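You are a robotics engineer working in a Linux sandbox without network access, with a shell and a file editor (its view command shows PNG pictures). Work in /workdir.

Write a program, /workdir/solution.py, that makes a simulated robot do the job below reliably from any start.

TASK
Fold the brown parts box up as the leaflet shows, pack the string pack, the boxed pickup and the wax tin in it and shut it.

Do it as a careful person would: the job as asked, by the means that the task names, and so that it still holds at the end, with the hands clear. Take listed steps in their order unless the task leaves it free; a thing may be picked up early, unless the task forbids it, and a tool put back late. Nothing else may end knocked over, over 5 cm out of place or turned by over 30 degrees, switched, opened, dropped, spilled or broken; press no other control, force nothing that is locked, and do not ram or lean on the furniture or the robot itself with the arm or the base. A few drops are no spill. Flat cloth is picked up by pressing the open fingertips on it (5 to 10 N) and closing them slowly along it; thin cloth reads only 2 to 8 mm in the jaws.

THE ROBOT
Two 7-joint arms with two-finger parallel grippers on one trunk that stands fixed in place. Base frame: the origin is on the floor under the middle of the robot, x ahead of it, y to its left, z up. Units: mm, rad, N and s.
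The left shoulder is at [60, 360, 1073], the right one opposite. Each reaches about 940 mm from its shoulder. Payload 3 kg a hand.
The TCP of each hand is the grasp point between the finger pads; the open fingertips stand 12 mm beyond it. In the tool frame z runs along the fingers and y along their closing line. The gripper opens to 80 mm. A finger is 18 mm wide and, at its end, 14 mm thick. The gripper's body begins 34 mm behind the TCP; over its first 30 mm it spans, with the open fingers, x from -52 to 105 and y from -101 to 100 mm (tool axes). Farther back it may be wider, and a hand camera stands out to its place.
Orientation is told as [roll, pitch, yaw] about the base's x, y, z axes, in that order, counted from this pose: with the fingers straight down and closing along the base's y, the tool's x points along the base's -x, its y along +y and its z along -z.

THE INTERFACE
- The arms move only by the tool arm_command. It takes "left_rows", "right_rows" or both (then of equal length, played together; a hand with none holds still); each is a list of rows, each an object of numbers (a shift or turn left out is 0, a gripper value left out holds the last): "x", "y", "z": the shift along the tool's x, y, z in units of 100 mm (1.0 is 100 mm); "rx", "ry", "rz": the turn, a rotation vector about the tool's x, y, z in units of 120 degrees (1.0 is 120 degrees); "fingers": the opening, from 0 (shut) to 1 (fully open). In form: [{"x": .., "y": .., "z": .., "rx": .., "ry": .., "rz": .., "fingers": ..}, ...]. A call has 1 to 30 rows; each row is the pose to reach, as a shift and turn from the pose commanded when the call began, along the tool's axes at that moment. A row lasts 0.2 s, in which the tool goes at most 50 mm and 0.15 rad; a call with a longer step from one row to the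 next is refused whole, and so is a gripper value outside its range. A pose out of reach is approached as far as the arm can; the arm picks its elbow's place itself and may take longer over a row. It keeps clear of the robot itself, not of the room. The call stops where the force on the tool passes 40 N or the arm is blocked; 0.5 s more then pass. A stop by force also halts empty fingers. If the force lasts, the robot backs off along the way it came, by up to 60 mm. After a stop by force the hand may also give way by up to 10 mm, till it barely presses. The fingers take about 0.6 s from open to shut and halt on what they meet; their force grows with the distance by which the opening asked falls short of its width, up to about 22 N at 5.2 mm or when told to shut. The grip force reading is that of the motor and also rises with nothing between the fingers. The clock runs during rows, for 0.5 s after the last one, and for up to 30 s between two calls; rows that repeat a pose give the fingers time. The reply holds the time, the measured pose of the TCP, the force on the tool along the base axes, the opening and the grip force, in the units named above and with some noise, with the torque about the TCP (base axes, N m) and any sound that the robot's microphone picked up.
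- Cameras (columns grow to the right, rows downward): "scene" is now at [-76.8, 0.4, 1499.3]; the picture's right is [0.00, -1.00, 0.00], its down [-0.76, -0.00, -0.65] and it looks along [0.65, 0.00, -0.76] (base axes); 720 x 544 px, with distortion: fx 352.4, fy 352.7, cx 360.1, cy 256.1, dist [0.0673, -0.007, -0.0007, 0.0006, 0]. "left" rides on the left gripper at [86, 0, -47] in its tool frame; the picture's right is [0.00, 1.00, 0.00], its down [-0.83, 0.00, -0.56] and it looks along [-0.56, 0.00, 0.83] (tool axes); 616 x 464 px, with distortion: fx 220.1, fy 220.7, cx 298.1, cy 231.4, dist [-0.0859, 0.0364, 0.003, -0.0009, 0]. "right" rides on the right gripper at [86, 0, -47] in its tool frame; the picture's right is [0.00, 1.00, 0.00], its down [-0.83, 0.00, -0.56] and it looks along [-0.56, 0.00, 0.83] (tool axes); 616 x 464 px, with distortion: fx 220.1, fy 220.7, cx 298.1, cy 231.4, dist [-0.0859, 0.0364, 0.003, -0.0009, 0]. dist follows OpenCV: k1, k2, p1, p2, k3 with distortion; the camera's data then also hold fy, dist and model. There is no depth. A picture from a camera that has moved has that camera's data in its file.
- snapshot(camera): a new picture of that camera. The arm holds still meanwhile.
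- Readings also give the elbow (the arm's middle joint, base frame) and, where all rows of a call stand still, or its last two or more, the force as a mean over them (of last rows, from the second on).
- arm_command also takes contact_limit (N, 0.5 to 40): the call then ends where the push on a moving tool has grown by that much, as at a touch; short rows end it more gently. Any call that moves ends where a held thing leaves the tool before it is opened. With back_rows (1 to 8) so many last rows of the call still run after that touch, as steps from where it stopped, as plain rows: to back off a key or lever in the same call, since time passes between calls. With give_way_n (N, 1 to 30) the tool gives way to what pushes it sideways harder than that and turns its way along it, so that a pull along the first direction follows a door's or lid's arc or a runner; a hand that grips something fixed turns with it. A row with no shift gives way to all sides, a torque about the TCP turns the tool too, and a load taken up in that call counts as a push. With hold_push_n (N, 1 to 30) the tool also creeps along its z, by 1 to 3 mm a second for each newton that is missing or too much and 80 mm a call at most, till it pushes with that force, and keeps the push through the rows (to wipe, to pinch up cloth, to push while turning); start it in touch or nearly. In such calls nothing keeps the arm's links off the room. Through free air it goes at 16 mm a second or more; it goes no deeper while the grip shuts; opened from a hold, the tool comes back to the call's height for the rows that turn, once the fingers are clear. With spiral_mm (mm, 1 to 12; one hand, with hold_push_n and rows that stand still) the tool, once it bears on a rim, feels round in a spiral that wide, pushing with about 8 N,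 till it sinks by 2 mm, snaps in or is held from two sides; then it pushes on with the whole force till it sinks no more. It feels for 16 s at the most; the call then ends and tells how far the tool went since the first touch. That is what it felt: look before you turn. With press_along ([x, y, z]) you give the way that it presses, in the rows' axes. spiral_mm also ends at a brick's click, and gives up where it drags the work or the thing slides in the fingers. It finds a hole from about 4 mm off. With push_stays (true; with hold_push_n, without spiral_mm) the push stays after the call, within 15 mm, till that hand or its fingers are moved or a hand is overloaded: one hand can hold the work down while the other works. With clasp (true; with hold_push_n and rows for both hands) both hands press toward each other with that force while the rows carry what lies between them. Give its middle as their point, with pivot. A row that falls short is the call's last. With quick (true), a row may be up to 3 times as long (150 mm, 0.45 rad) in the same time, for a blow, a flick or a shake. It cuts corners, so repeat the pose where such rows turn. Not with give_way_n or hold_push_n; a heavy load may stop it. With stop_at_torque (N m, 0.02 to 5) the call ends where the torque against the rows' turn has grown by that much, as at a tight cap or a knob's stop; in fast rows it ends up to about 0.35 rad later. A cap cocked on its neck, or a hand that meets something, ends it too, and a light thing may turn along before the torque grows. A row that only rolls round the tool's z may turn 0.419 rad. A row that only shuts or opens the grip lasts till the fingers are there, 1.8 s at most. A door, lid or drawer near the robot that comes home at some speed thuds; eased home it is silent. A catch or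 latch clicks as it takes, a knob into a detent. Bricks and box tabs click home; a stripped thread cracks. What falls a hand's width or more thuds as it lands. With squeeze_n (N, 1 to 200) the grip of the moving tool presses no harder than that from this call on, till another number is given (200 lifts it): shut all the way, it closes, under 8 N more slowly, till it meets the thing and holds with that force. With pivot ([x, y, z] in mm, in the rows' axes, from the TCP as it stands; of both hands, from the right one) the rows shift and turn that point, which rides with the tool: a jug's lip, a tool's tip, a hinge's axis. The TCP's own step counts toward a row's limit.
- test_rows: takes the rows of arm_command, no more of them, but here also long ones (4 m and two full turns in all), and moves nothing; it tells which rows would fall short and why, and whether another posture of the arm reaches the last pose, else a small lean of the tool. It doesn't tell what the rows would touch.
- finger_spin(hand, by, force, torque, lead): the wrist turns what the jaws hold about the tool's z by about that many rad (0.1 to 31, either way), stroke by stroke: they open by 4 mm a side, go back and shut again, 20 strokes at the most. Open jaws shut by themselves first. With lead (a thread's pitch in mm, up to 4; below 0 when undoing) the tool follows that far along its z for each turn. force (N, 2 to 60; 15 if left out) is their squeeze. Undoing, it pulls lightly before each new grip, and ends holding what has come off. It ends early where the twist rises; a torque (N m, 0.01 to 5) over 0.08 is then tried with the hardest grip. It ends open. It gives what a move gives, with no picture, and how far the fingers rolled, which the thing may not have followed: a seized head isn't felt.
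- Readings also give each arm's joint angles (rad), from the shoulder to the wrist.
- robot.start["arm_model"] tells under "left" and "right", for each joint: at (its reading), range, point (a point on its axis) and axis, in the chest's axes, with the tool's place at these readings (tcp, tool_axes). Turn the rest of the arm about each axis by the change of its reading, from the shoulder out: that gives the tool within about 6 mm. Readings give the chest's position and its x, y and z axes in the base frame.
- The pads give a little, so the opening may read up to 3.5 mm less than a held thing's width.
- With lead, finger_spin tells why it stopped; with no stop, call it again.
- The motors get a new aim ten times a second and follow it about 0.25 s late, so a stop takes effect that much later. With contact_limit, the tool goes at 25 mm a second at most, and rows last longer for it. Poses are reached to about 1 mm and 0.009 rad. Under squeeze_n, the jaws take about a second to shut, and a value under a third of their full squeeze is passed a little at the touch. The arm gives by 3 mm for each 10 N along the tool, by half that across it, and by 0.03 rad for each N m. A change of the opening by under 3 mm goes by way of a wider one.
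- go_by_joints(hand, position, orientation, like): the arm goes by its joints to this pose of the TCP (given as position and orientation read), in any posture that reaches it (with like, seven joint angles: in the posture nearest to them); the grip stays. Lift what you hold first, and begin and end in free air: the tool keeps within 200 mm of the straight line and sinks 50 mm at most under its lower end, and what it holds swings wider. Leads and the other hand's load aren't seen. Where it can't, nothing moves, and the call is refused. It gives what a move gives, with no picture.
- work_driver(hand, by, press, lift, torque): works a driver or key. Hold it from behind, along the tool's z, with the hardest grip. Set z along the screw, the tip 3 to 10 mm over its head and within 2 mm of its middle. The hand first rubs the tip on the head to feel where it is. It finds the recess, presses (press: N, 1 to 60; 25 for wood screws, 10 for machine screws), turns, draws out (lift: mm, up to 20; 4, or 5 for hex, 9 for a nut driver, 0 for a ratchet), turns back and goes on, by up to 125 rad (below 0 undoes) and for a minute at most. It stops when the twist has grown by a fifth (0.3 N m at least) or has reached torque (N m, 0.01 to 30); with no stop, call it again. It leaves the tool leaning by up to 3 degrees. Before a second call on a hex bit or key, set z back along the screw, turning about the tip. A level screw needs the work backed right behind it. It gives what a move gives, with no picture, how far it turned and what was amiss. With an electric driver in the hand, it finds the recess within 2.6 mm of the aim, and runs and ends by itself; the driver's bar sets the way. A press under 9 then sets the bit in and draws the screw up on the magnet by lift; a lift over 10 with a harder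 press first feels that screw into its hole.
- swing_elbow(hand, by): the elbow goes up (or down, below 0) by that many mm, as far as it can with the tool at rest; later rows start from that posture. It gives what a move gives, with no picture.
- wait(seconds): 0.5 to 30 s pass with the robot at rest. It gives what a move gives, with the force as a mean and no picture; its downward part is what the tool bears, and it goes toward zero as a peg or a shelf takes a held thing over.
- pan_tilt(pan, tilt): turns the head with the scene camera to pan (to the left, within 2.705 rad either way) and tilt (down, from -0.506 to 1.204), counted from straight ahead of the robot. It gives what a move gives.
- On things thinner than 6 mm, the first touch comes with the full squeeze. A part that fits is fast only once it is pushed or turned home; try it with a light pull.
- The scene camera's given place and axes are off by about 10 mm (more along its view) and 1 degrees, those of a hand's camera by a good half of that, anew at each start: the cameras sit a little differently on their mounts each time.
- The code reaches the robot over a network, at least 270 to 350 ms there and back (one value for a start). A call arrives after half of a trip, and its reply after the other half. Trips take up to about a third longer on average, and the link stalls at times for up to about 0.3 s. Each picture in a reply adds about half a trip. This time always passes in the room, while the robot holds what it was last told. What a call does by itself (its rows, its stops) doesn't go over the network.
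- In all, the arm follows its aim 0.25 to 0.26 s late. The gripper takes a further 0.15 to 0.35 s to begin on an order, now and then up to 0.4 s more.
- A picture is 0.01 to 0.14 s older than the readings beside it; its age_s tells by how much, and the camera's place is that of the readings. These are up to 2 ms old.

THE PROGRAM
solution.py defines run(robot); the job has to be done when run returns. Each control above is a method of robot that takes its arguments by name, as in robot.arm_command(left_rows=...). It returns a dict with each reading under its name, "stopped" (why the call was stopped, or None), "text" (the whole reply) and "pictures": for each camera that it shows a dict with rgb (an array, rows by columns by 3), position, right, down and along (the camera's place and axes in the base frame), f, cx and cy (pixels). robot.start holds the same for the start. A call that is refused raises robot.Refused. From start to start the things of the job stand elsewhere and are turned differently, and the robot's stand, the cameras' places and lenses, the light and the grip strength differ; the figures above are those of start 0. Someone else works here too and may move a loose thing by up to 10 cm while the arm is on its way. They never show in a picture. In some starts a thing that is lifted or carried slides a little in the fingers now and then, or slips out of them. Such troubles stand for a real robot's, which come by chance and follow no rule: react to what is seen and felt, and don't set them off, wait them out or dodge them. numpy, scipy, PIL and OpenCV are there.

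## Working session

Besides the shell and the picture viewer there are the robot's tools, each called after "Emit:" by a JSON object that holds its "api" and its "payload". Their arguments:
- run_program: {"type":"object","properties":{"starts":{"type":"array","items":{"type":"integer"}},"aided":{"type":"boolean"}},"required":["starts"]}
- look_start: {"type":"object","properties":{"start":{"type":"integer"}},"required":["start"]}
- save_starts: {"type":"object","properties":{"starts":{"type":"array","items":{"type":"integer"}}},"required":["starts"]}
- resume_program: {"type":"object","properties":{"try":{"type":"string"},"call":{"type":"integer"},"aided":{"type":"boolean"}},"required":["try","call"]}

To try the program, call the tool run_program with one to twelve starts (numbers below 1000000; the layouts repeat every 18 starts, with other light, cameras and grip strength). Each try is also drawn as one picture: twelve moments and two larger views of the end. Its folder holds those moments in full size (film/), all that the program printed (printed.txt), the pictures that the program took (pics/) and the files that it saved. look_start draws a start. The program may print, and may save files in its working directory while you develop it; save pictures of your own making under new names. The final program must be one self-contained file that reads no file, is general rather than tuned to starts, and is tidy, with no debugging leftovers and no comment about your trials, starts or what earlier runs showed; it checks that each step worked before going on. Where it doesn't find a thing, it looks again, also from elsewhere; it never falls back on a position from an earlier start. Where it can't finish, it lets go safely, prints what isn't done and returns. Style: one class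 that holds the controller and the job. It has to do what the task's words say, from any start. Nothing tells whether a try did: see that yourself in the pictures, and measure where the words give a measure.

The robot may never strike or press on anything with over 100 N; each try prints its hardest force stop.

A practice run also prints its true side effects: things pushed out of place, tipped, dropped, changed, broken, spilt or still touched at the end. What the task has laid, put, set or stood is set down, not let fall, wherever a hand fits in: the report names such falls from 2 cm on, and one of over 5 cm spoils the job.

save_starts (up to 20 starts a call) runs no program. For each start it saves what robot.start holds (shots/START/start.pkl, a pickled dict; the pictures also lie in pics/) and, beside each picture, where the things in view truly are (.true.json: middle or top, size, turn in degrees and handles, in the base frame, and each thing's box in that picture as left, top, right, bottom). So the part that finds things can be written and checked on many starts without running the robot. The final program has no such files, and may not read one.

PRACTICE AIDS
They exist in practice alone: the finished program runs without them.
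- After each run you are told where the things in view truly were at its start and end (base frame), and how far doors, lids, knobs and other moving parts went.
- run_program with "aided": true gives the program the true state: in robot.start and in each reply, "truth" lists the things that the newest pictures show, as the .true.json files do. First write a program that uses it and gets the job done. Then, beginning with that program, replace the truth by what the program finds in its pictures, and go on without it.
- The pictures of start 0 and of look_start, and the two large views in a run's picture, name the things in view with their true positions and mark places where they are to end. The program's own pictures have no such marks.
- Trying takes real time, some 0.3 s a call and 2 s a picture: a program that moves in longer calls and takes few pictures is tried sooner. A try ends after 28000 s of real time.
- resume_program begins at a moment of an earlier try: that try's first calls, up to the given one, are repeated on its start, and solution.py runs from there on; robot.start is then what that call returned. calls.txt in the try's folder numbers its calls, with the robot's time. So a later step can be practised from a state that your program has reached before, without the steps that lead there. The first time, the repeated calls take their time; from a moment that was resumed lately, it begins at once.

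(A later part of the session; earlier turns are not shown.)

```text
truly, parts that move: brown parts box lid flap turns from 90 (shut) to 0 (open) degrees: 0 at the start, 0 to 102.6 on the way, 84.5 at the end; brown parts box inner wall turns from 90 (shut) to 0 (open) degrees: 0 at the start, 0 to 123.3 on the way, 89.5 at the end; brown parts box left lid wing turns from 90 (shut) to 0 (open) degrees: 0 at the start, 0 to 166.2 on the way, 91.5 at the end; brown parts box lid turns from 90 (shut) to 0 (open) degrees: 0 at the start, -0.7 to 95.2 on the way, 95.2 at the end; brown parts box wall top turns from 90 (shut) to 0 (open) degrees: -0 at the start, -0.2 to 91.4 on the way, 89.6 at the end; brown parts box left front ear turns from 90 (shut) to 0 (open) degrees: -0 at the start, -9.1 to 143.6 on the way, 89.6 at the end; brown parts box front wall turns from 90 (shut) to 0 (open) degrees: -0 at the start, -0.2 to 92 on the way, 89.4 at the end; brown parts box right lid wing turns from 90 (shut) to 0 (open) degrees: 0 at the start, 0 to 166.5 on the way, 91.2 at the end
The box is folded, packed and shut.

start 1006: the program ran to its end; ended at 794 s after 352 calls; force stops 2, the hardest at 40 N; side effects: none; picture: runs/062_start1006/film.png
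truly, at the start (base frame, mm): brown parts box middle [569.0, 88.0, 741.0], turned 12.0 degrees; string pack middle [779.0, 165.0, 748.0], turned 140.0 degrees; brown parts box inside top [568.0, 90.0, 743.0], turned 12.0 degrees; boxed pickup middle [754.0, -140.0, 750.0], turned -78.0 degrees; wax tin middle [842.0, -53.0, 749.0], turned 150.0 degrees; brown parts box left front ear middle [485.0, -29.0, 741.0], turned to -0.0 degrees (shut 90.0, open 0.0); brown parts box inner wall middle [600.0, -60.0, 741.0], turned to 0.0 degrees (shut 90.0, open 0.0); brown parts box wall top middle [594.0, -34.0, 741.0], turned to -0.0 degrees (shut 90.0, open 0.0); brown parts box front wall middle [588.0, -6.0, 741.0], turned to -0.0 degrees (shut 90.0, open 0.0); brown parts box left lid wing middle [436.0, 255.0, 741.0], turned to 0.0 degrees (shut 90.0, open 0.0); brown parts box lid middle [531.0, 271.0, 741.0], turned to 0.0 degrees (shut 90.0, open 0.0); brown parts box lid flap middle [513.0, 356.0, 741.0], turned to 0.0 degrees (shut 90.0, open 0.0); brown parts box back wall middle [549.0, 182.0, 741.0], turned to -0.0 degrees (shut 90.0, open 0.0); brown parts box left back ear middle [445.0, 160.0, 741.0], turned to 0.0 degrees (shut 90.0, open 0.0); brown parts box right lid wing middle [623.0, 294.0, 741.0], turned to 0.0 degrees (shut 90.0, open 0.0); brown parts box left side middle [465.0, 66.0, 741.0], turned to 0.0 degrees (shut 90.0, open 0.0)
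truly, at the end (base frame, mm): brown parts box middle [595.0, 27.0, 742.0], turned 1.0 degrees; string pack middle [741.0, 125.0, 748.0], turned 141.0 degrees; brown parts box inside top [595.0, 28.0, 743.0], turned 1.0 degrees; boxed pickup middle [754.0, -140.0, 750.0], turned -78.0 degrees; wax tin middle [842.0, -53.0, 749.0], turned 150.0 degrees; brown parts box lid flap middle [590.0, 300.0, 742.0], turned to 0.7 degrees (shut 90.0, open 0.0); brown parts box left lid wing middle [496.0, 215.0, 742.0], turned to 0.1 degrees (shut 90.0, open 0.0); brown parts box lid middle [591.0, 214.0, 741.0], turned to 0.0 degrees (shut 90.0, open 0.0); brown parts box right lid wing middle [687.0, 219.0, 742.0], turned to 0.0 degrees (shut 90.0, open 0.0); brown parts box left back ear middle [534.0, 89.0, 771.0], turned to 99.9 degrees (shut 90.0, open 0.0); brown parts box inner wall middle [597.0, -125.0, 742.0], turned to 0.2 degrees (shut 90.0, open 0.0); brown parts box back wall middle [593.0, 123.0, 742.0], turned to 0.2 degrees (shut 90.0, open 0.0); brown parts box wall top middle [597.0, -98.0, 742.0], turned to 0.3 degrees (shut 90.0, open 0.0); brown parts box left front ear middle [538.0, -49.0, 772.0], turned to 76.6 degrees (shut 90.0, open 0.0); brown parts box right back ear middle [681.0, 124.0, 765.0], turned to -0.6 degrees (shut 90.0, open 0.0); brown parts box front wall middle [596.0, -70.0, 742.0], turned to -0.7 degrees (shut 90.0, open 0.0)
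truly, parts that move: brown parts box left front ear turns from 90 (shut) to 0 (open) degrees: -0 at the start, -10.4 to 144.4 on the way, 76.6 at the end; brown parts box inner wall turns from 90 (shut) to 0 (open) degrees: 0 at the start, 0 to 1.3 on the way, 0.2 at the end; brown parts box wall top turns from 90 (shut) to 0 (open) degrees: -0 at the start, -0.2 to 1.1 on the way, 0.3 at the end; brown parts box front wall turns from 90 (shut) to 0 (open) degrees: -0 at the start, -0.8 to 0.1 on the way, -0.7 at the end; brown parts box left lid wing turns from 90 (shut) to 0 (open) degrees: 0 at the start, 0 to 0.1 on the way, 0.1 at the end; brown parts box lid turns from 90 (shut) to 0 (open) degrees: 0 at the start, -1.2 to 0.2 on the way, 0 at the end; brown parts box lid flap turns from 90 (shut) to 0 (open) degrees: 0 at the start, 0 to 0.7 on the way, 0.7 at the end; brown parts box back wall turns from 90 (shut) to 0 (open) degrees: -0 at the start, -2.6 to 0.2 on the way, 0.2 at the end
fold back ears: stopped in row 6 (right hand): the force on the tool passed its limit at 40 N (the readings are from after the stop); the commanded pose is now the measured one
fold back ears: something is in the way
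fold back ears: something is in the way
fold back ears: something is in the way
fold back ears: stopped in row 12 (right hand): the force on the tool passed its limit at 40 N (the readings are from after the stop); the commanded pose is now the measured one
Not done: fold back ears, raise front wall, lock front wall, raise back wall, fold near wing, fold far wing, crease flap, set tray down, pack string pack, pack boxed pickup, pack wax tin, shut

start 1007: the program ran to its end; ended at 1437 s after 702 calls; force stops 0; side effects: none; picture: runs/062_start1007/film.png
truly, at the start (base frame, mm): brown parts box middle [482.0, 0.0, 741.0], turned 13.0 degrees; string pack middle [689.0, 166.0, 748.0], turned -60.0 degrees; brown parts box inside top [481.0, 2.0, 743.0], turned 13.0 degrees; boxed pickup middle [734.0, 19.0, 750.0], turned -88.0 degrees; wax tin middle [728.0, -135.0, 749.0], turned -3.0 degrees; brown parts box inner wall middle [516.0, -148.0, 741.0], turned to 0.0 degrees (shut 90.0, open 0.0); brown parts box wall top middle [510.0, -121.0, 741.0], turned to -0.0 degrees (shut 90.0, open 0.0); brown parts box right lid wing middle [531.0, 207.0, 741.0], turned to 0.0 degrees (shut 90.0, open 0.0); brown parts box right back ear middle [563.0, 117.0, 741.0], turned to 0.0 degrees (shut 90.0, open 0.0); brown parts box right front ear middle [607.0, -71.0, 741.0], turned to -0.0 degrees (shut 90.0, open 0.0); brown parts box front wall middle [504.0, -94.0, 741.0], turned to -0.0 degrees (shut 90.0, open 0.0); brown parts box lid middle [439.0, 182.0, 741.0], turned to 0.0 degrees (shut 90.0, open 0.0); brown parts box back wall middle [460.0, 94.0, 741.0], turned to -0.0 degrees (shut 90.0, open 0.0); brown parts box right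 side middle [585.0, 24.0, 741.0], turned to -0.0 degrees (shut 90.0, open 0.0); brown parts box left front ear middle [401.0, -119.0, 741.0], turned to -0.0 degrees (shut 90.0, open 0.0); brown parts box lid flap middle [419.0, 266.0, 741.0], turned to 0.0 degrees (shut 90.0, open 0.0)
truly, at the end (base frame, mm): brown parts box inside top [503.0, 27.0, 743.0], turned 11.0 degrees; brown parts box back wall middle [489.0, 96.0, 766.0], turned to 87.5 degrees (shut 90.0, open 0.0); pin block middle [768.0, 465.0, 749.0], turned -90.0 degrees; brown parts box wall top middle [516.0, -42.0, 791.0], turned to 89.9 degrees (shut 90.0, open 0.0); brown parts box front wall middle [517.0, -46.0, 766.0], turned to 89.4 degrees (shut 90.0, open 0.0); brown parts box lid middle [502.0, 32.0, 788.0], turned to 94.3 degrees (shut 90.0, open 0.0); brown parts box inner wall middle [515.0, -39.0, 766.0], turned to 89.2 degrees (shut 90.0, open 0.0); brown parts box right side middle [583.0, 41.0, 766.0], turned to 89.5 degrees (shut 90.0, open 0.0); brown parts box left lid wing middle [427.0, 15.0, 770.0], turned to 90.7 degrees (shut 90.0, open 0.0); brown parts box left side middle [423.0, 9.0, 766.0], turned to 89.5 degrees (shut 90.0, open 0.0)
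truly, parts that move: brown parts box inner wall turns from 90 (shut) to 0 (open) degrees: 0 at the start, 0 to 124.9 on the way, 89.2 at the end; brown parts box wall top turns from 90 (shut) to 0 (open) degrees: -0 at the start, -0.2 to 91.4 on the way, 89.9 at the end; brown parts box right lid wing turns from 90 (shut) to 0 (open) degrees: 0 at the start, 0 to 165.2 on the way, 91 at the end; brown parts box right back ear turns from 90 (shut) to 0 (open) degrees: 0 at the start, -11 to 164.9 on the way, 89.4 at the end; brown parts box right front ear turns from 90 (shut) to 0 (open) degrees: -0 at the start, -11 to 144.7 on the way, 89.6 at the end; brown parts box front wall turns from 90 (shut) to 0 (open) degrees: -0 at the start, -0.2 to 93.1 on the way, 89.4 at the end; brown parts box lid turns from 90 (shut) to 0 (open) degrees: 0 at the start, -0.6 to 94.3 on the way, 94.3 at the end; brown parts box back wall turns from 90 (shut) to 0 (open) degrees: -0 at the start, -1 to 90.5 on the way, 87.5 at the end
pack boxed pickup: the boxed pickup is no longer there
pack boxed pickup: the fingers do not get down beside the boxed pickup
pack boxed pickup: the fingers do not get down beside the boxed pickup
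The box is folded, packed and shut.

start 1008: the program ran to its end; ended at 1359 s after 634 calls; force stops 1, the hardest at 40 N; side effects: none; picture: runs/062_start1008/film.png
truly, at the start (base frame, mm): brown parts box middle [541.0, -18.0, 741.0], turned -22.0 degrees; string pack middle [767.0, 162.0, 748.0], turned 90.0 degrees; brown parts box inside top [542.0, -16.0, 743.0], turned -22.0 degrees; boxed pickup middle [743.0, -154.0, 750.0], turned 36.0 degrees; wax tin middle [755.0, 13.0, 749.0], turned 170.0 degrees; brown parts box right front ear middle [602.0, -148.0, 741.0], turned to -0.0 degrees (shut 90.0, open 0.0); brown parts box inner wall middle [483.0, -158.0, 741.0], turned to 0.0 degrees (shut 90.0, open 0.0); brown parts box wall top middle [494.0, -132.0, 741.0], turned to -0.0 degrees (shut 90.0, open 0.0); brown parts box front wall middle [505.0, -107.0, 741.0], turned to -0.0 degrees (shut 90.0, open 0.0); brown parts box lid flap middle [646.0, 235.0, 741.0], turned to 0.0 degrees (shut 90.0, open 0.0); brown parts box right side middle [640.0, -58.0, 741.0], turned to -0.0 degrees (shut 90.0, open 0.0); brown parts box left lid wing middle [526.0, 195.0, 741.0], turned to 0.0 degrees (shut 90.0, open 0.0); brown parts box lid middle [613.0, 156.0, 741.0], turned to -0.0 degrees (shut 90.0, open 0.0); brown parts box left front ear middle [406.0, -67.0, 741.0], turned to -0.0 degrees (shut 90.0, open 0.0); brown parts box right lid wing middle [702.0, 122.0, 741.0], turned to 0.0 degrees (shut 90.0, open 0.0); brown parts box left back ear middle [480.0, 111.0, 741.0], turned to 0.0 degrees (shut 90.0, open 0.0)
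truly, at the end (base frame, mm): brown parts box back wall middle [542.0, 91.0, 766.0], turned to 88.1 degrees (shut 90.0, open 0.0); brown parts box wall top middle [560.0, -48.0, 791.0], turned to 90.2 degrees (shut 90.0, open 0.0); brown parts box front wall middle [560.0, -52.0, 766.0], turned to 89.4 degrees (shut 90.0, open 0.0); pin block middle [768.0, 565.0, 749.0], turned -90.0 degrees; brown parts box inner wall middle [559.0, -45.0, 766.0], turned to 89.0 degrees (shut 90.0, open 0.0); brown parts box lid middle [550.0, 26.0, 789.0], turned to 93.4 degrees (shut 90.0, open 0.0); brown parts box left lid wing middle [474.0, 14.0, 770.0], turned to 91.8 degrees (shut 90.0, open 0.0); brown parts box left side middle [470.0, 9.0, 766.0], turned to 89.4 degrees (shut 90.0, open 0.0)
truly, parts that move: brown parts box right front ear turns from 90 (shut) to 0 (open) degrees: -0 at the start, -8.1 to 144.1 on the way, 89.6 at the end; brown parts box inner wall turns from 90 (shut) to 0 (open) degrees: 0 at the start, 0 to 123.9 on the way, 89 at the end; brown parts box wall top turns from 90 (shut) to 0 (open) degrees: -0 at the start, -0.2 to 91.5 on the way, 90.2 at the end; brown parts box front wall turns from 90 (shut) to 0 (open) degrees: -0 at the start, -0.2 to 92.7 on the way, 89.4 at the end; brown parts box lid flap turns from 90 (shut) to 0 (open) degrees: 0 at the start, 0 to 109.7 on the way, 86.4 at the end; brown parts box right side turns from 90 (shut) to 0 (open) degrees: -0 at the start, -0 to 138.7 on the way, 89.4 at the end; brown parts box left lid wing turns from 90 (shut) to 0 (open) degrees: 0 at the start, 0 to 167 on the way, 91.8 at the end; brown parts box lid turns from 90 (shut) to 0 (open) degrees: -0 at the start, -0.8 to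 93.4 on the way, 93.4 at the end
The box is folded, packed and shut.

start 1009: the program ran to its end; ended at 1286 s after 624 calls; force stops 0; side effects: none; picture: runs/062_start1009/film.png
truly, at the start (base frame, mm): brown parts box middle [636.0, 81.0, 741.0], turned 18.0 degrees; string pack middle [791.0, 226.0, 748.0], turned 87.0 degrees; brown parts box inside top [635.0, 83.0, 743.0], turned 18.0 degrees; boxed pickup middle [859.0, 36.0, 750.0], turned 156.0 degrees; wax tin middle [734.0, -168.0, 749.0], turned -171.0 degrees; brown parts box left lid wing middle [487.0, 234.0, 741.0], turned to 0.0 degrees (shut 90.0, open 0.0); brown parts box lid middle [579.0, 260.0, 741.0], turned to -0.0 degrees (shut 90.0, open 0.0); brown parts box lid flap middle [553.0, 342.0, 741.0], turned to 0.0 degrees (shut 90.0, open 0.0); brown parts box left back ear middle [506.0, 140.0, 741.0], turned to 0.0 degrees (shut 90.0, open 0.0); brown parts box back wall middle [606.0, 173.0, 741.0], turned to -0.0 degrees (shut 90.0, open 0.0); brown parts box left front ear middle [564.0, -44.0, 741.0], turned to -0.0 degrees (shut 90.0, open 0.0); brown parts box right lid wing middle [669.0, 291.0, 741.0], turned to 0.0 degrees (shut 90.0, open 0.0); brown parts box inner wall middle [681.0, -63.0, 741.0], turned to 0.0 degrees (shut 90.0, open 0.0); brown parts box wall top middle [673.0, -37.0, 741.0], turned to -0.0 degrees (shut 90.0, open 0.0); brown parts box right back ear middle [708.0, 204.0, 741.0], turned to 0.0 degrees (shut 90.0, open 0.0); brown parts box left side middle [534.0, 49.0, 741.0], turned to -0.0 degrees (shut 90.0, open 0.0)
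truly, at the end (base frame, mm): brown parts box middle [609.0, 19.0, 741.0], turned 9.0 degrees; brown parts box inside top [609.0, 20.0, 743.0], turned 9.0 degrees; brown parts box back wall middle [597.0, 90.0, 766.0], turned to 87.6 degrees (shut 90.0, open 0.0); brown parts box wall top middle [620.0, -49.0, 791.0], turned to 90.1 degrees (shut 90.0, open 0.0); brown parts box front wall middle [620.0, -52.0, 766.0], turned to 89.4 degrees (shut 90.0, open 0.0); brown parts box inner wall middle [619.0, -45.0, 766.0], turned to 89.0 degrees (shut 90.0, open 0.0); brown parts box left lid wing middle [532.0, 11.0, 769.0], turned to 90.2 degrees (shut 90.0, open 0.0); brown parts box lid middle [608.0, 26.0, 788.0], turned to 94.6 degrees (shut 90.0, open 0.0); brown parts box left side middle [528.0, 6.0, 766.0], turned to 89.6 degrees (shut 90.0, open 0.0)
truly, parts that move: brown parts box left lid wing turns from 90 (shut) to 0 (open) degrees: 0 at the start, 0 to 164.4 on the way, 90.2 at the end; brown parts box lid turns from 90 (shut) to 0 (open) degrees: -0 at the start, -0.7 to 94.6 on the way, 94.6 at the end; brown parts box lid flap turns from 90 (shut) to 0 (open) degrees: 0 at the start, 0 to 105.6 on the way, 85.1 at the end; brown parts box left back ear turns from 90 (shut) to 0 (open) degrees: 0 at the start, -10.1 to 167.3 on the way, 89.5 at the end; brown parts box back wall turns from 90 (shut) to 0 (open) degrees: -0 at the start, -0.9 to 90.6 on the way, 87.6 at the end; brown parts box left front ear turns from 90 (shut) to 0 (open) degrees: -0 at the start, -10.1 to 143.5 on the way, 89.6 at the end; brown parts box right lid wing turns from 90 (shut) to 0 (open) degrees: 0 at the start, 0 to 165.6 on the way, 91 at the end; brown parts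 box inner wall turns from 90 (shut) to 0 (open) degrees: 0 at the start, 0 to 122.7 on the way, 89 at the end
The box is folded, packed and shut.
```

```bash
cd /workdir; ls; wc -l src/*.py
```

```text
dev
pics
runs
shots
solution.py
src
start0
  123 src/p0_head.py
  222 src/p1_motion.py
  329 src/p2_vision.py
  377 src/p3_fold.py
  244 src/p4_pack.py
  113 src/p5_shut.py
   58 src/p9_job.py
 1466 total
```

```bash
cd /workdir; cat src/p0_head.py src/p1_motion.py
```

```text
"""Folds the brown parts box, packs three things into it and shuts it.

Points are given in the box frame unless said otherwise: origin on the table under the middle of the
box floor, u across the blank (away from the robot), v along it towards the lid, z up; mm and degrees.
A hand's attitude is (yaw, lean towards u, lean towards v); its point is the middle of its fingertips.
"""
from itertools import product

import cv2
import numpy as np
from scipy.spatial.transform import Rotation


def vec(*values):
    return np.array(values, float)


def sin(angle):
    return np.sin(np.radians(angle))


def cos(angle):
    return np.cos(np.radians(angle))


def turn(rotation_vector):
    return cv2.Rodrigues(np.radians(np.asarray(rotation_vector, float)))[0]


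def wrap(angle, middle=0.0, period=360.0):
    return (angle - middle + period / 2) % period - period / 2 + middle


def mirrored(half):
    return half + [(-u, v) for u, v in reversed(half)]


UP = vec(0, 0, 1)
ACROSS = vec(1, 0, 0)
ALONG = vec(0, 1, 0)
HANDS = {'left': 1, 'right': -1}
SIDES = {'near': -1, 'far': 1}
FINGERS_DOWN = np.diag([-1.0, 1.0, -1.0])
TIP = 12.4            # fingertips beyond the TCP
FINGER_WIDE = 8.5     # half the width of a fingertip
FINGER_THICK = 13.5
# Corners of the underside of the gripper's body, from the fingertips along the tool's axes.
BODY = vec(*[(x, y * side, -46) for x, y in ((-52, 25), (-31, 101), (31, 101), (105, 25)) for side in (-1, 1)])
CARD = 3.0            # thickness
BENCH_HEIGHT = 740.0  # first guess, refined by sight and touch
CELL = 2.5            # grid of the table maps
FIXED = {('box', key): 1e-3 for key in ('x', 'y', 'yaw')}  # keeps the box in place during a fit

# Panel: parent, direction from its crease to its free edge, place of the crease that way, flat outline.
# The floor can rock on its back edge till the back wall lies on the table.
PANELS = {
    'floor': ('table', ALONG, 71.8, mirrored([(81.5, -71.7), (81.5, 71.8)])),
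    'front wall': ('floor', -ALONG, 71.7, mirrored([(83, -71.7), (83, -120.5)])),
    'wall top': ('front wall', -ALONG, 120.5, mirrored([(83, -120.5), (83, -127.4)])),
    'inner wall': ('wall top', -ALONG, 127.4, mirrored([(79, -127.4), (76, -174)])),
    'back wall': ('floor', ALONG, 71.8, mirrored([(83, 71.8), (83, 120.7)])),
    'lid': ('back wall', ALONG, 120.7, mirrored([(78.5, 120.7), (78.5, 253.5)])),
    'flap': ('lid', ALONG, 253.5, mirrored([(73, 253.5), (60.5, 294)])),
}
for _side, _sign in SIDES.items():
    for _name, _parent, _way, _crease, _outline in (
            ('side', 'floor', _sign * ACROSS, 81.5, [(81.5, -68.3), (131, -68.3), (131, 68.3), (81.5, 68.3)]),
            ('front ear', _side + ' side', -ALONG, 68.3,
             [(84.5, -68.3), (84.5, -127.5), (119, -127.5), (129, -107), (129, -68.3)]),
            ('back ear', _side + ' side', ALONG, 68.3,
             [(84.5, 68.3), (84.5, 125.5), (119, 125.5), (129, 105), (129, 68.3)]),
            ('wing', 'lid', _sign * ACROSS, 77, [(77, 126), (88, 130), (103, 145), (118, 172), (118, 232), (77, 247)]),
            ('tab', 'inner wall', -ALONG, 174, [(26, -174), (28, -177), (61, -177), (63, -174)])):
        PANELS[f'{_side} {_name}'] = (_parent, _way, _crease, [(_sign * u, v) for u, v in _outline])

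# Item: length, width, height.
ITEMS = {'string pack': (92, 54, 17), 'boxed pickup': (80, 46, 21), 'wax tin': (50, 50, 19)}
# Item in the box: its turn, where it is set down, where it ends.
BERTHS = {'string pack': (90, (-20, 6), (-43, 6)), 'boxed pickup': (0, (30, 13), (30, 40)),
          'wax tin': (-55, (28, -21), (28, -21))}


def tool_axes(attitude):
    yaw, towards_u, towards_v = attitude
    return turn([-towards_v, towards_u, 0]) @ turn(yaw * UP) @ FINGERS_DOWN


def attitude_of(axes, hand):
    back = -axes[:, 2]
    level = max(np.hypot(*back[:2]), 1e-9)
    lean = np.degrees(np.arctan2(level, back[2])) * back[:2] / level
    upright = turn([-lean[1], lean[0], 0]).T @ axes @ FINGERS_DOWN
    return vec(wrap(np.degrees(np.arctan2(upright[1, 0], upright[0, 0])), -60 * HANDS[hand]), *lean)


def corner(attitude, way, opening=0):
    """Offset from the middle of the fingertips to their part that lies farthest along `way`."""
    x, y, _ = tool_axes(attitude).T
    return (x * FINGER_WIDE * np.clip(20 * x @ way, -1, 1)
            + y * (FINGER_THICK + opening / 2) * np.clip(20 * y @ way, -1, 1))


def tray_tilt(state):
    return max(0, min(state['rocked'], state['back wall']))


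class BoxPacker:
    def __init__(self, robot):
        self.robot = robot
        self.arms = robot.start['arm_model']
        self.reply = robot.start
        self.clicks = 0
        self.rolled_before = False
        self.failed_grips = []
        self.aim = {}
        self.bench_colour = {}
        self.state = {'table': BENCH_HEIGHT, 'rocked': 0.0, 'edge bias': 0.0}
        self.state.update({panel: 0.0 for panel in PANELS})
        self.state.update({(camera, i): 0.0 for camera in (*HANDS, 'scene') for i in range(6)})
        self.state.update({(thing, key): 0.0 for thing in ('box', *ITEMS) for key in ('x', 'y', 'z', 'yaw')})
        for hand in HANDS:
            self.sync(hand)

    # ---------------------------------------------------------------- frames and readings

    def frame(self, thing='box', state=None):
        """Origin and axes of a thing in the base frame."""
        state = state or self.state
        origin = vec(state[thing, 'x'], state[thing, 'y'], state['table'] + state[thing, 'z'])
        return origin, turn(state[thing, 'yaw'] * UP)

    def to_box(self, base_point):
        origin, axes = self.frame()
        return axes.T @ (base_point - origin)

    def pose(self, point, attitude):
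        """TCP position and axes in the base frame."""
        origin, axes = self.frame()
        tool = axes @ tool_axes(attitude)
        return origin + axes @ point - TIP * tool[:, 2], tool

    def measured(self, hand):
        axes = Rotation.from_euler('xyz', self.reply[hand + '_orientation']).as_matrix() @ FINGERS_DOWN
        return vec(*self.reply[hand + '_position']), axes

    def tip(self, hand):
        position, axes = self.measured(hand)
        return self.to_box(position + TIP * axes[:, 2])

    def aimed_tip(self, hand):
        position, axes = self.aim[hand]
        return self.to_box(position + TIP * axes[:, 2])

    def attitude(self, hand):
        return attitude_of(self.frame()[1].T @ self.aim[hand][1], hand)

    def force(self, hand):
        return self.frame()[1].T @ self.reply[hand + '_contact_force']

    def opening(self, hand):
        return self.reply[hand + '_grip_width']

    def sync(self, hand):
        """Takes the aim from the readings, allowing for what the arm gives under load."""
        position, axes = self.measured(hand)
        load = axes.T @ self.reply[hand + '_contact_force']
        self.aim[hand] = position - axes @ (load * [0.15, 0.15, 0.3]), axes

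    # ---------------------------------------------------------------- arm model

    def forward(self, hand, joints):
        arm = self.arms[hand]
        rotation, shift = np.array(self.reply['chest axes']).T, vec(*self.reply['chest position'])
        points, axes = [], []
        for axis, point, change in zip(np.array(arm['axis']), np.array(arm['point']), joints - arm['at']):
            points.append(rotation @ point + shift)
            axes.append(rotation @ axis)
            joint = turn(np.degrees(change) * axis)
            shift = shift + rotation @ (point - joint @ point)
            rotation = rotation @ joint
        position = rotation @ arm['tcp'] + shift
        jacobian = np.r_[np.cross(axes, position - points).T / 300, np.transpose(axes)]
        return position, rotation @ np.transpose(arm['tool_axes']), jacobian

    def inverse(self, hand, position, axes, elbow=0.4):
        """Joint angles for a pose with the elbow held outwards, and whether they reach it with ease."""
        joints = vec(0, 0.3, elbow, 2.1, 0, 0.8, 0)
        begin, begin_axes, _ = self.forward(hand, joints)
        first, last = attitude_of(begin_axes, hand), attitude_of(axes, hand)
        for part in np.minimum(np.arange(20) / 10, 1):
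            now, now_axes, jacobian = self.forward(hand, joints)
            jacobian[:, 2] = 0
            twist = Rotation.from_matrix(tool_axes(first + (last - first) * part) @ now_axes.T).as_rotvec()
            error = np.r_[(begin + (position - begin) * part - now) / 300, twist]
            joints += jacobian.T @ np.linalg.solve(jacobian @ jacobian.T + 1e-3 * np.eye(6), error)
        return joints, np.linalg.norm(error) < 0.005 and self.joint_room(hand, joints) > 0.09 and joints[3] > 0.7

    def can_reach(self, hand, point, attitude):
        return self.inverse(hand, *self.pose(point, attitude))[1]

    def joint_room(self, hand, joints):
        low, high = np.transpose(self.arms[hand]['range'])
        return np.minimum(joints - low, high - joints).min()

    def settle_elbow(self, hand, elbow):
        position, axes = self.aim[hand]
        joints, fine = self.inverse(hand, position, axes, elbow)
        if not fine or np.abs(joints - self.reply[hand + '_joint angles']).max() < 0.3:
            return
        orientation = Rotation.from_matrix(axes @ FINGERS_DOWN).as_euler('xyz')
        try:
            self.reply = self.robot.go_by_joints(hand=hand, position=position.tolist(),
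                                                 orientation=orientation.tolist(), like=joints.tolist())
        except self.robot.Refused:
            return
        if self.reply['stopped']:
            self.sync(hand)
            raise RuntimeError(self.reply['stopped'])

    # ---------------------------------------------------------------- moves

    def play(self, hand, poses, press_along=None, hard=False, **options):
        """Sends [(position, axes, opening), ...]. Returns whether a touch ended it early.

        The robot's own stop by force is a trouble, unless the work is hard and may well set it off.
        """
        while poses:
            rows = self.rows(hand, poses[:30])
            count = len(rows)
            if press_along is not None:
                options['press_along'] = (self.aim[hand][1].T @ self.frame()[1] @ press_along).tolist()
            self.reply = self.robot.arm_command(**{f'{hand}_rows': rows}, **options)
            stopped, text = self.reply['stopped'] or '', self.reply['text']
            self.clicks += sum(line.count('click') for line in text.splitlines() if 'heard' in line)
            short = 'out of reach' in text
            self.aim[hand] = poses[count - 1][:2]
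            if stopped or short or 'hold_push_n' in options:
                self.sync(hand)
            if 'held thing left' in stopped:
                count = int(np.argmin([np.linalg.norm(pose[0] - self.aim[hand][0]) for pose in poses[:count]]))
            elif 'changed by as much' in stopped or hard and 'passed its limit' in stopped:
                return True
            elif stopped or short:
                raise RuntimeError(stopped or 'a pose is out of reach')
            poses = poses[count:]
        return False

    def rows(self, hand, poses):
        start, start_axes = self.aim[hand]
        rows = []
        for position, axes, opening in poses:
            twist = Rotation.from_matrix(start_axes.T @ axes).as_rotvec(degrees=True)
            if np.linalg.norm(twist) > 115:
                break
            values = np.r_[start_axes.T @ (position - start) / 100, twist / 120]
            rows.append(dict(zip(('x', 'y', 'z', 'rx', 'ry', 'rz'), values.tolist())))
            if opening is not None:
                rows[-1]['fingers'] = float(np.clip(opening / 80, 0, 1))
        return rows

    def move(self, hand, *waypoints, grip=None, step=45, rest=0, **options):
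        """Moves through waypoints: each a point or (point, attitude) or (point, attitude, opening)."""
        point, attitude, poses = self.aimed_tip(hand), self.attitude(hand), []
        for waypoint in waypoints:
            waypoint = waypoint if isinstance(waypoint, tuple) else (waypoint,)
            shift = waypoint[0] - point
            swing = waypoint[1] - attitude if len(waypoint) > 1 else 0 * attitude
            new_grip = waypoint[2] if len(waypoint) > 2 else grip
            grip = new_grip if grip is None else grip
            angle = abs(swing[0]) + np.linalg.norm(swing[1:])
            count = max(1, int(np.ceil(max(np.linalg.norm(shift) / step, angle / 8))))
            for part in np.arange(1, count + 1) / count:
                opening = None if grip is None else grip + (new_grip - grip) * part
                poses.append((*self.pose(point + shift * part, attitude + swing * part), opening))
            point, attitude, grip = point + shift, attitude + swing, new_grip
        return self.play(hand, poses + poses[-1:] * rest, **options)

    def move_both(self, left, right):
        """Moves both hands in step through waypoints that lie close together."""
        left, right = ([(*self.pose(*waypoint[:2]), None) for waypoint in path] for path in (left, right))
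        self.play('left', left, right_rows=self.rows('right', right))
        self.aim['right'] = right[-1][:2]

    def shift(self, hand, by, **options):
        return self.move(hand, self.aimed_tip(hand) + by, **options)

    def stay(self, hand, rows, **options):
        return self.shift(hand, 0 * UP, rest=rows, **options)

    def move_exactly(self, hand, point, attitude=None, **options):
        """Moves, then takes out the error that the arm was left with."""
        attitude = self.attitude(hand) if attitude is None else attitude
        if self.move(hand, (point, attitude), rest=1, **options):
            raise RuntimeError('something is in the way')
        self.aim[hand] = self.measured(hand)
        self.move(hand, (point, attitude), rest=1)

    def hover(self, hand, point, attitude, height=110, grip=0, elbow=0.4):
        """Goes up, then across to above a point."""
        rise = height - self.aimed_tip(hand)[2]
        if rise > 2:
            self.shift(hand, rise * UP)
        self.move(hand, (vec(point[0], point[1], height), attitude), grip=grip, rest=1)
        self.settle_elbow(hand, elbow)
        self.aim[hand] = self.measured(hand)

    def reach(self, hand, point, attitude, **options):
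        """Goes over a point and feels its way down to it."""
        self.hover(hand, point, attitude, **options)
        self.move_exactly(hand, point, contact_limit=8, step=5)

    def park(self, hand, yaw=None, height=200, grip=0):
        """Takes a hand out to its own side, where it can turn freely."""
        spot = self.to_box(vec(450, 400 * HANDS[hand], 0))
        self.shift(hand, max(0, height - 80 - self.aimed_tip(hand)[2]) * UP)
        spot[2] = height
        halfway = (spot + self.aimed_tip(hand)) / 2
        self.move(hand, halfway, (spot, (self.attitude(hand)[0] if yaw is None else yaw, 0, 0)), grip=grip)
        self.settle_elbow(hand, 0.4)

    def touch(self, hand, lowest, force=3):
        """Lowers the hand till it meets something, and tells where."""
        point = self.aimed_tip(hand)
        if not self.move(hand, vec(point[0], point[1], lowest), contact_limit=force, step=2):
            raise RuntimeError('nothing was felt under the fingers')
        return self.tip(hand)

    def unwind(self, hand):
        """Frees a wrist that has run into its stops: shoulder and elbow lift it, then the arm takes a new posture."""
        joints, poses = vec(*self.reply[hand + '_joint angles']), []
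        self.aim[hand] = self.forward(hand, joints)[:2]
        for _ in range(int(220 - self.tip(hand)[2]) // 15):
            joints[:4] += np.linalg.pinv(self.forward(hand, joints)[2][:3, :4]) @ UP * 15 / 300
            poses.append((*self.forward(hand, joints)[:2], None))
        self.play(hand, poses)
        self.aim[hand] = self.pose(self.tip(hand), (0, 0, 0))
        self.settle_elbow(hand, 0.4)
        self.sync(hand)

    def let_go(self, hand):
        self.sync(hand)
        if self.opening(hand) > 0.5 and self.reply[hand + '_gripper_force'] > 4:
            self.stay(hand, 5, grip=self.opening(hand) + 10, squeeze_n=200)
        self.shift(hand, 15 * UP, step=5)
```

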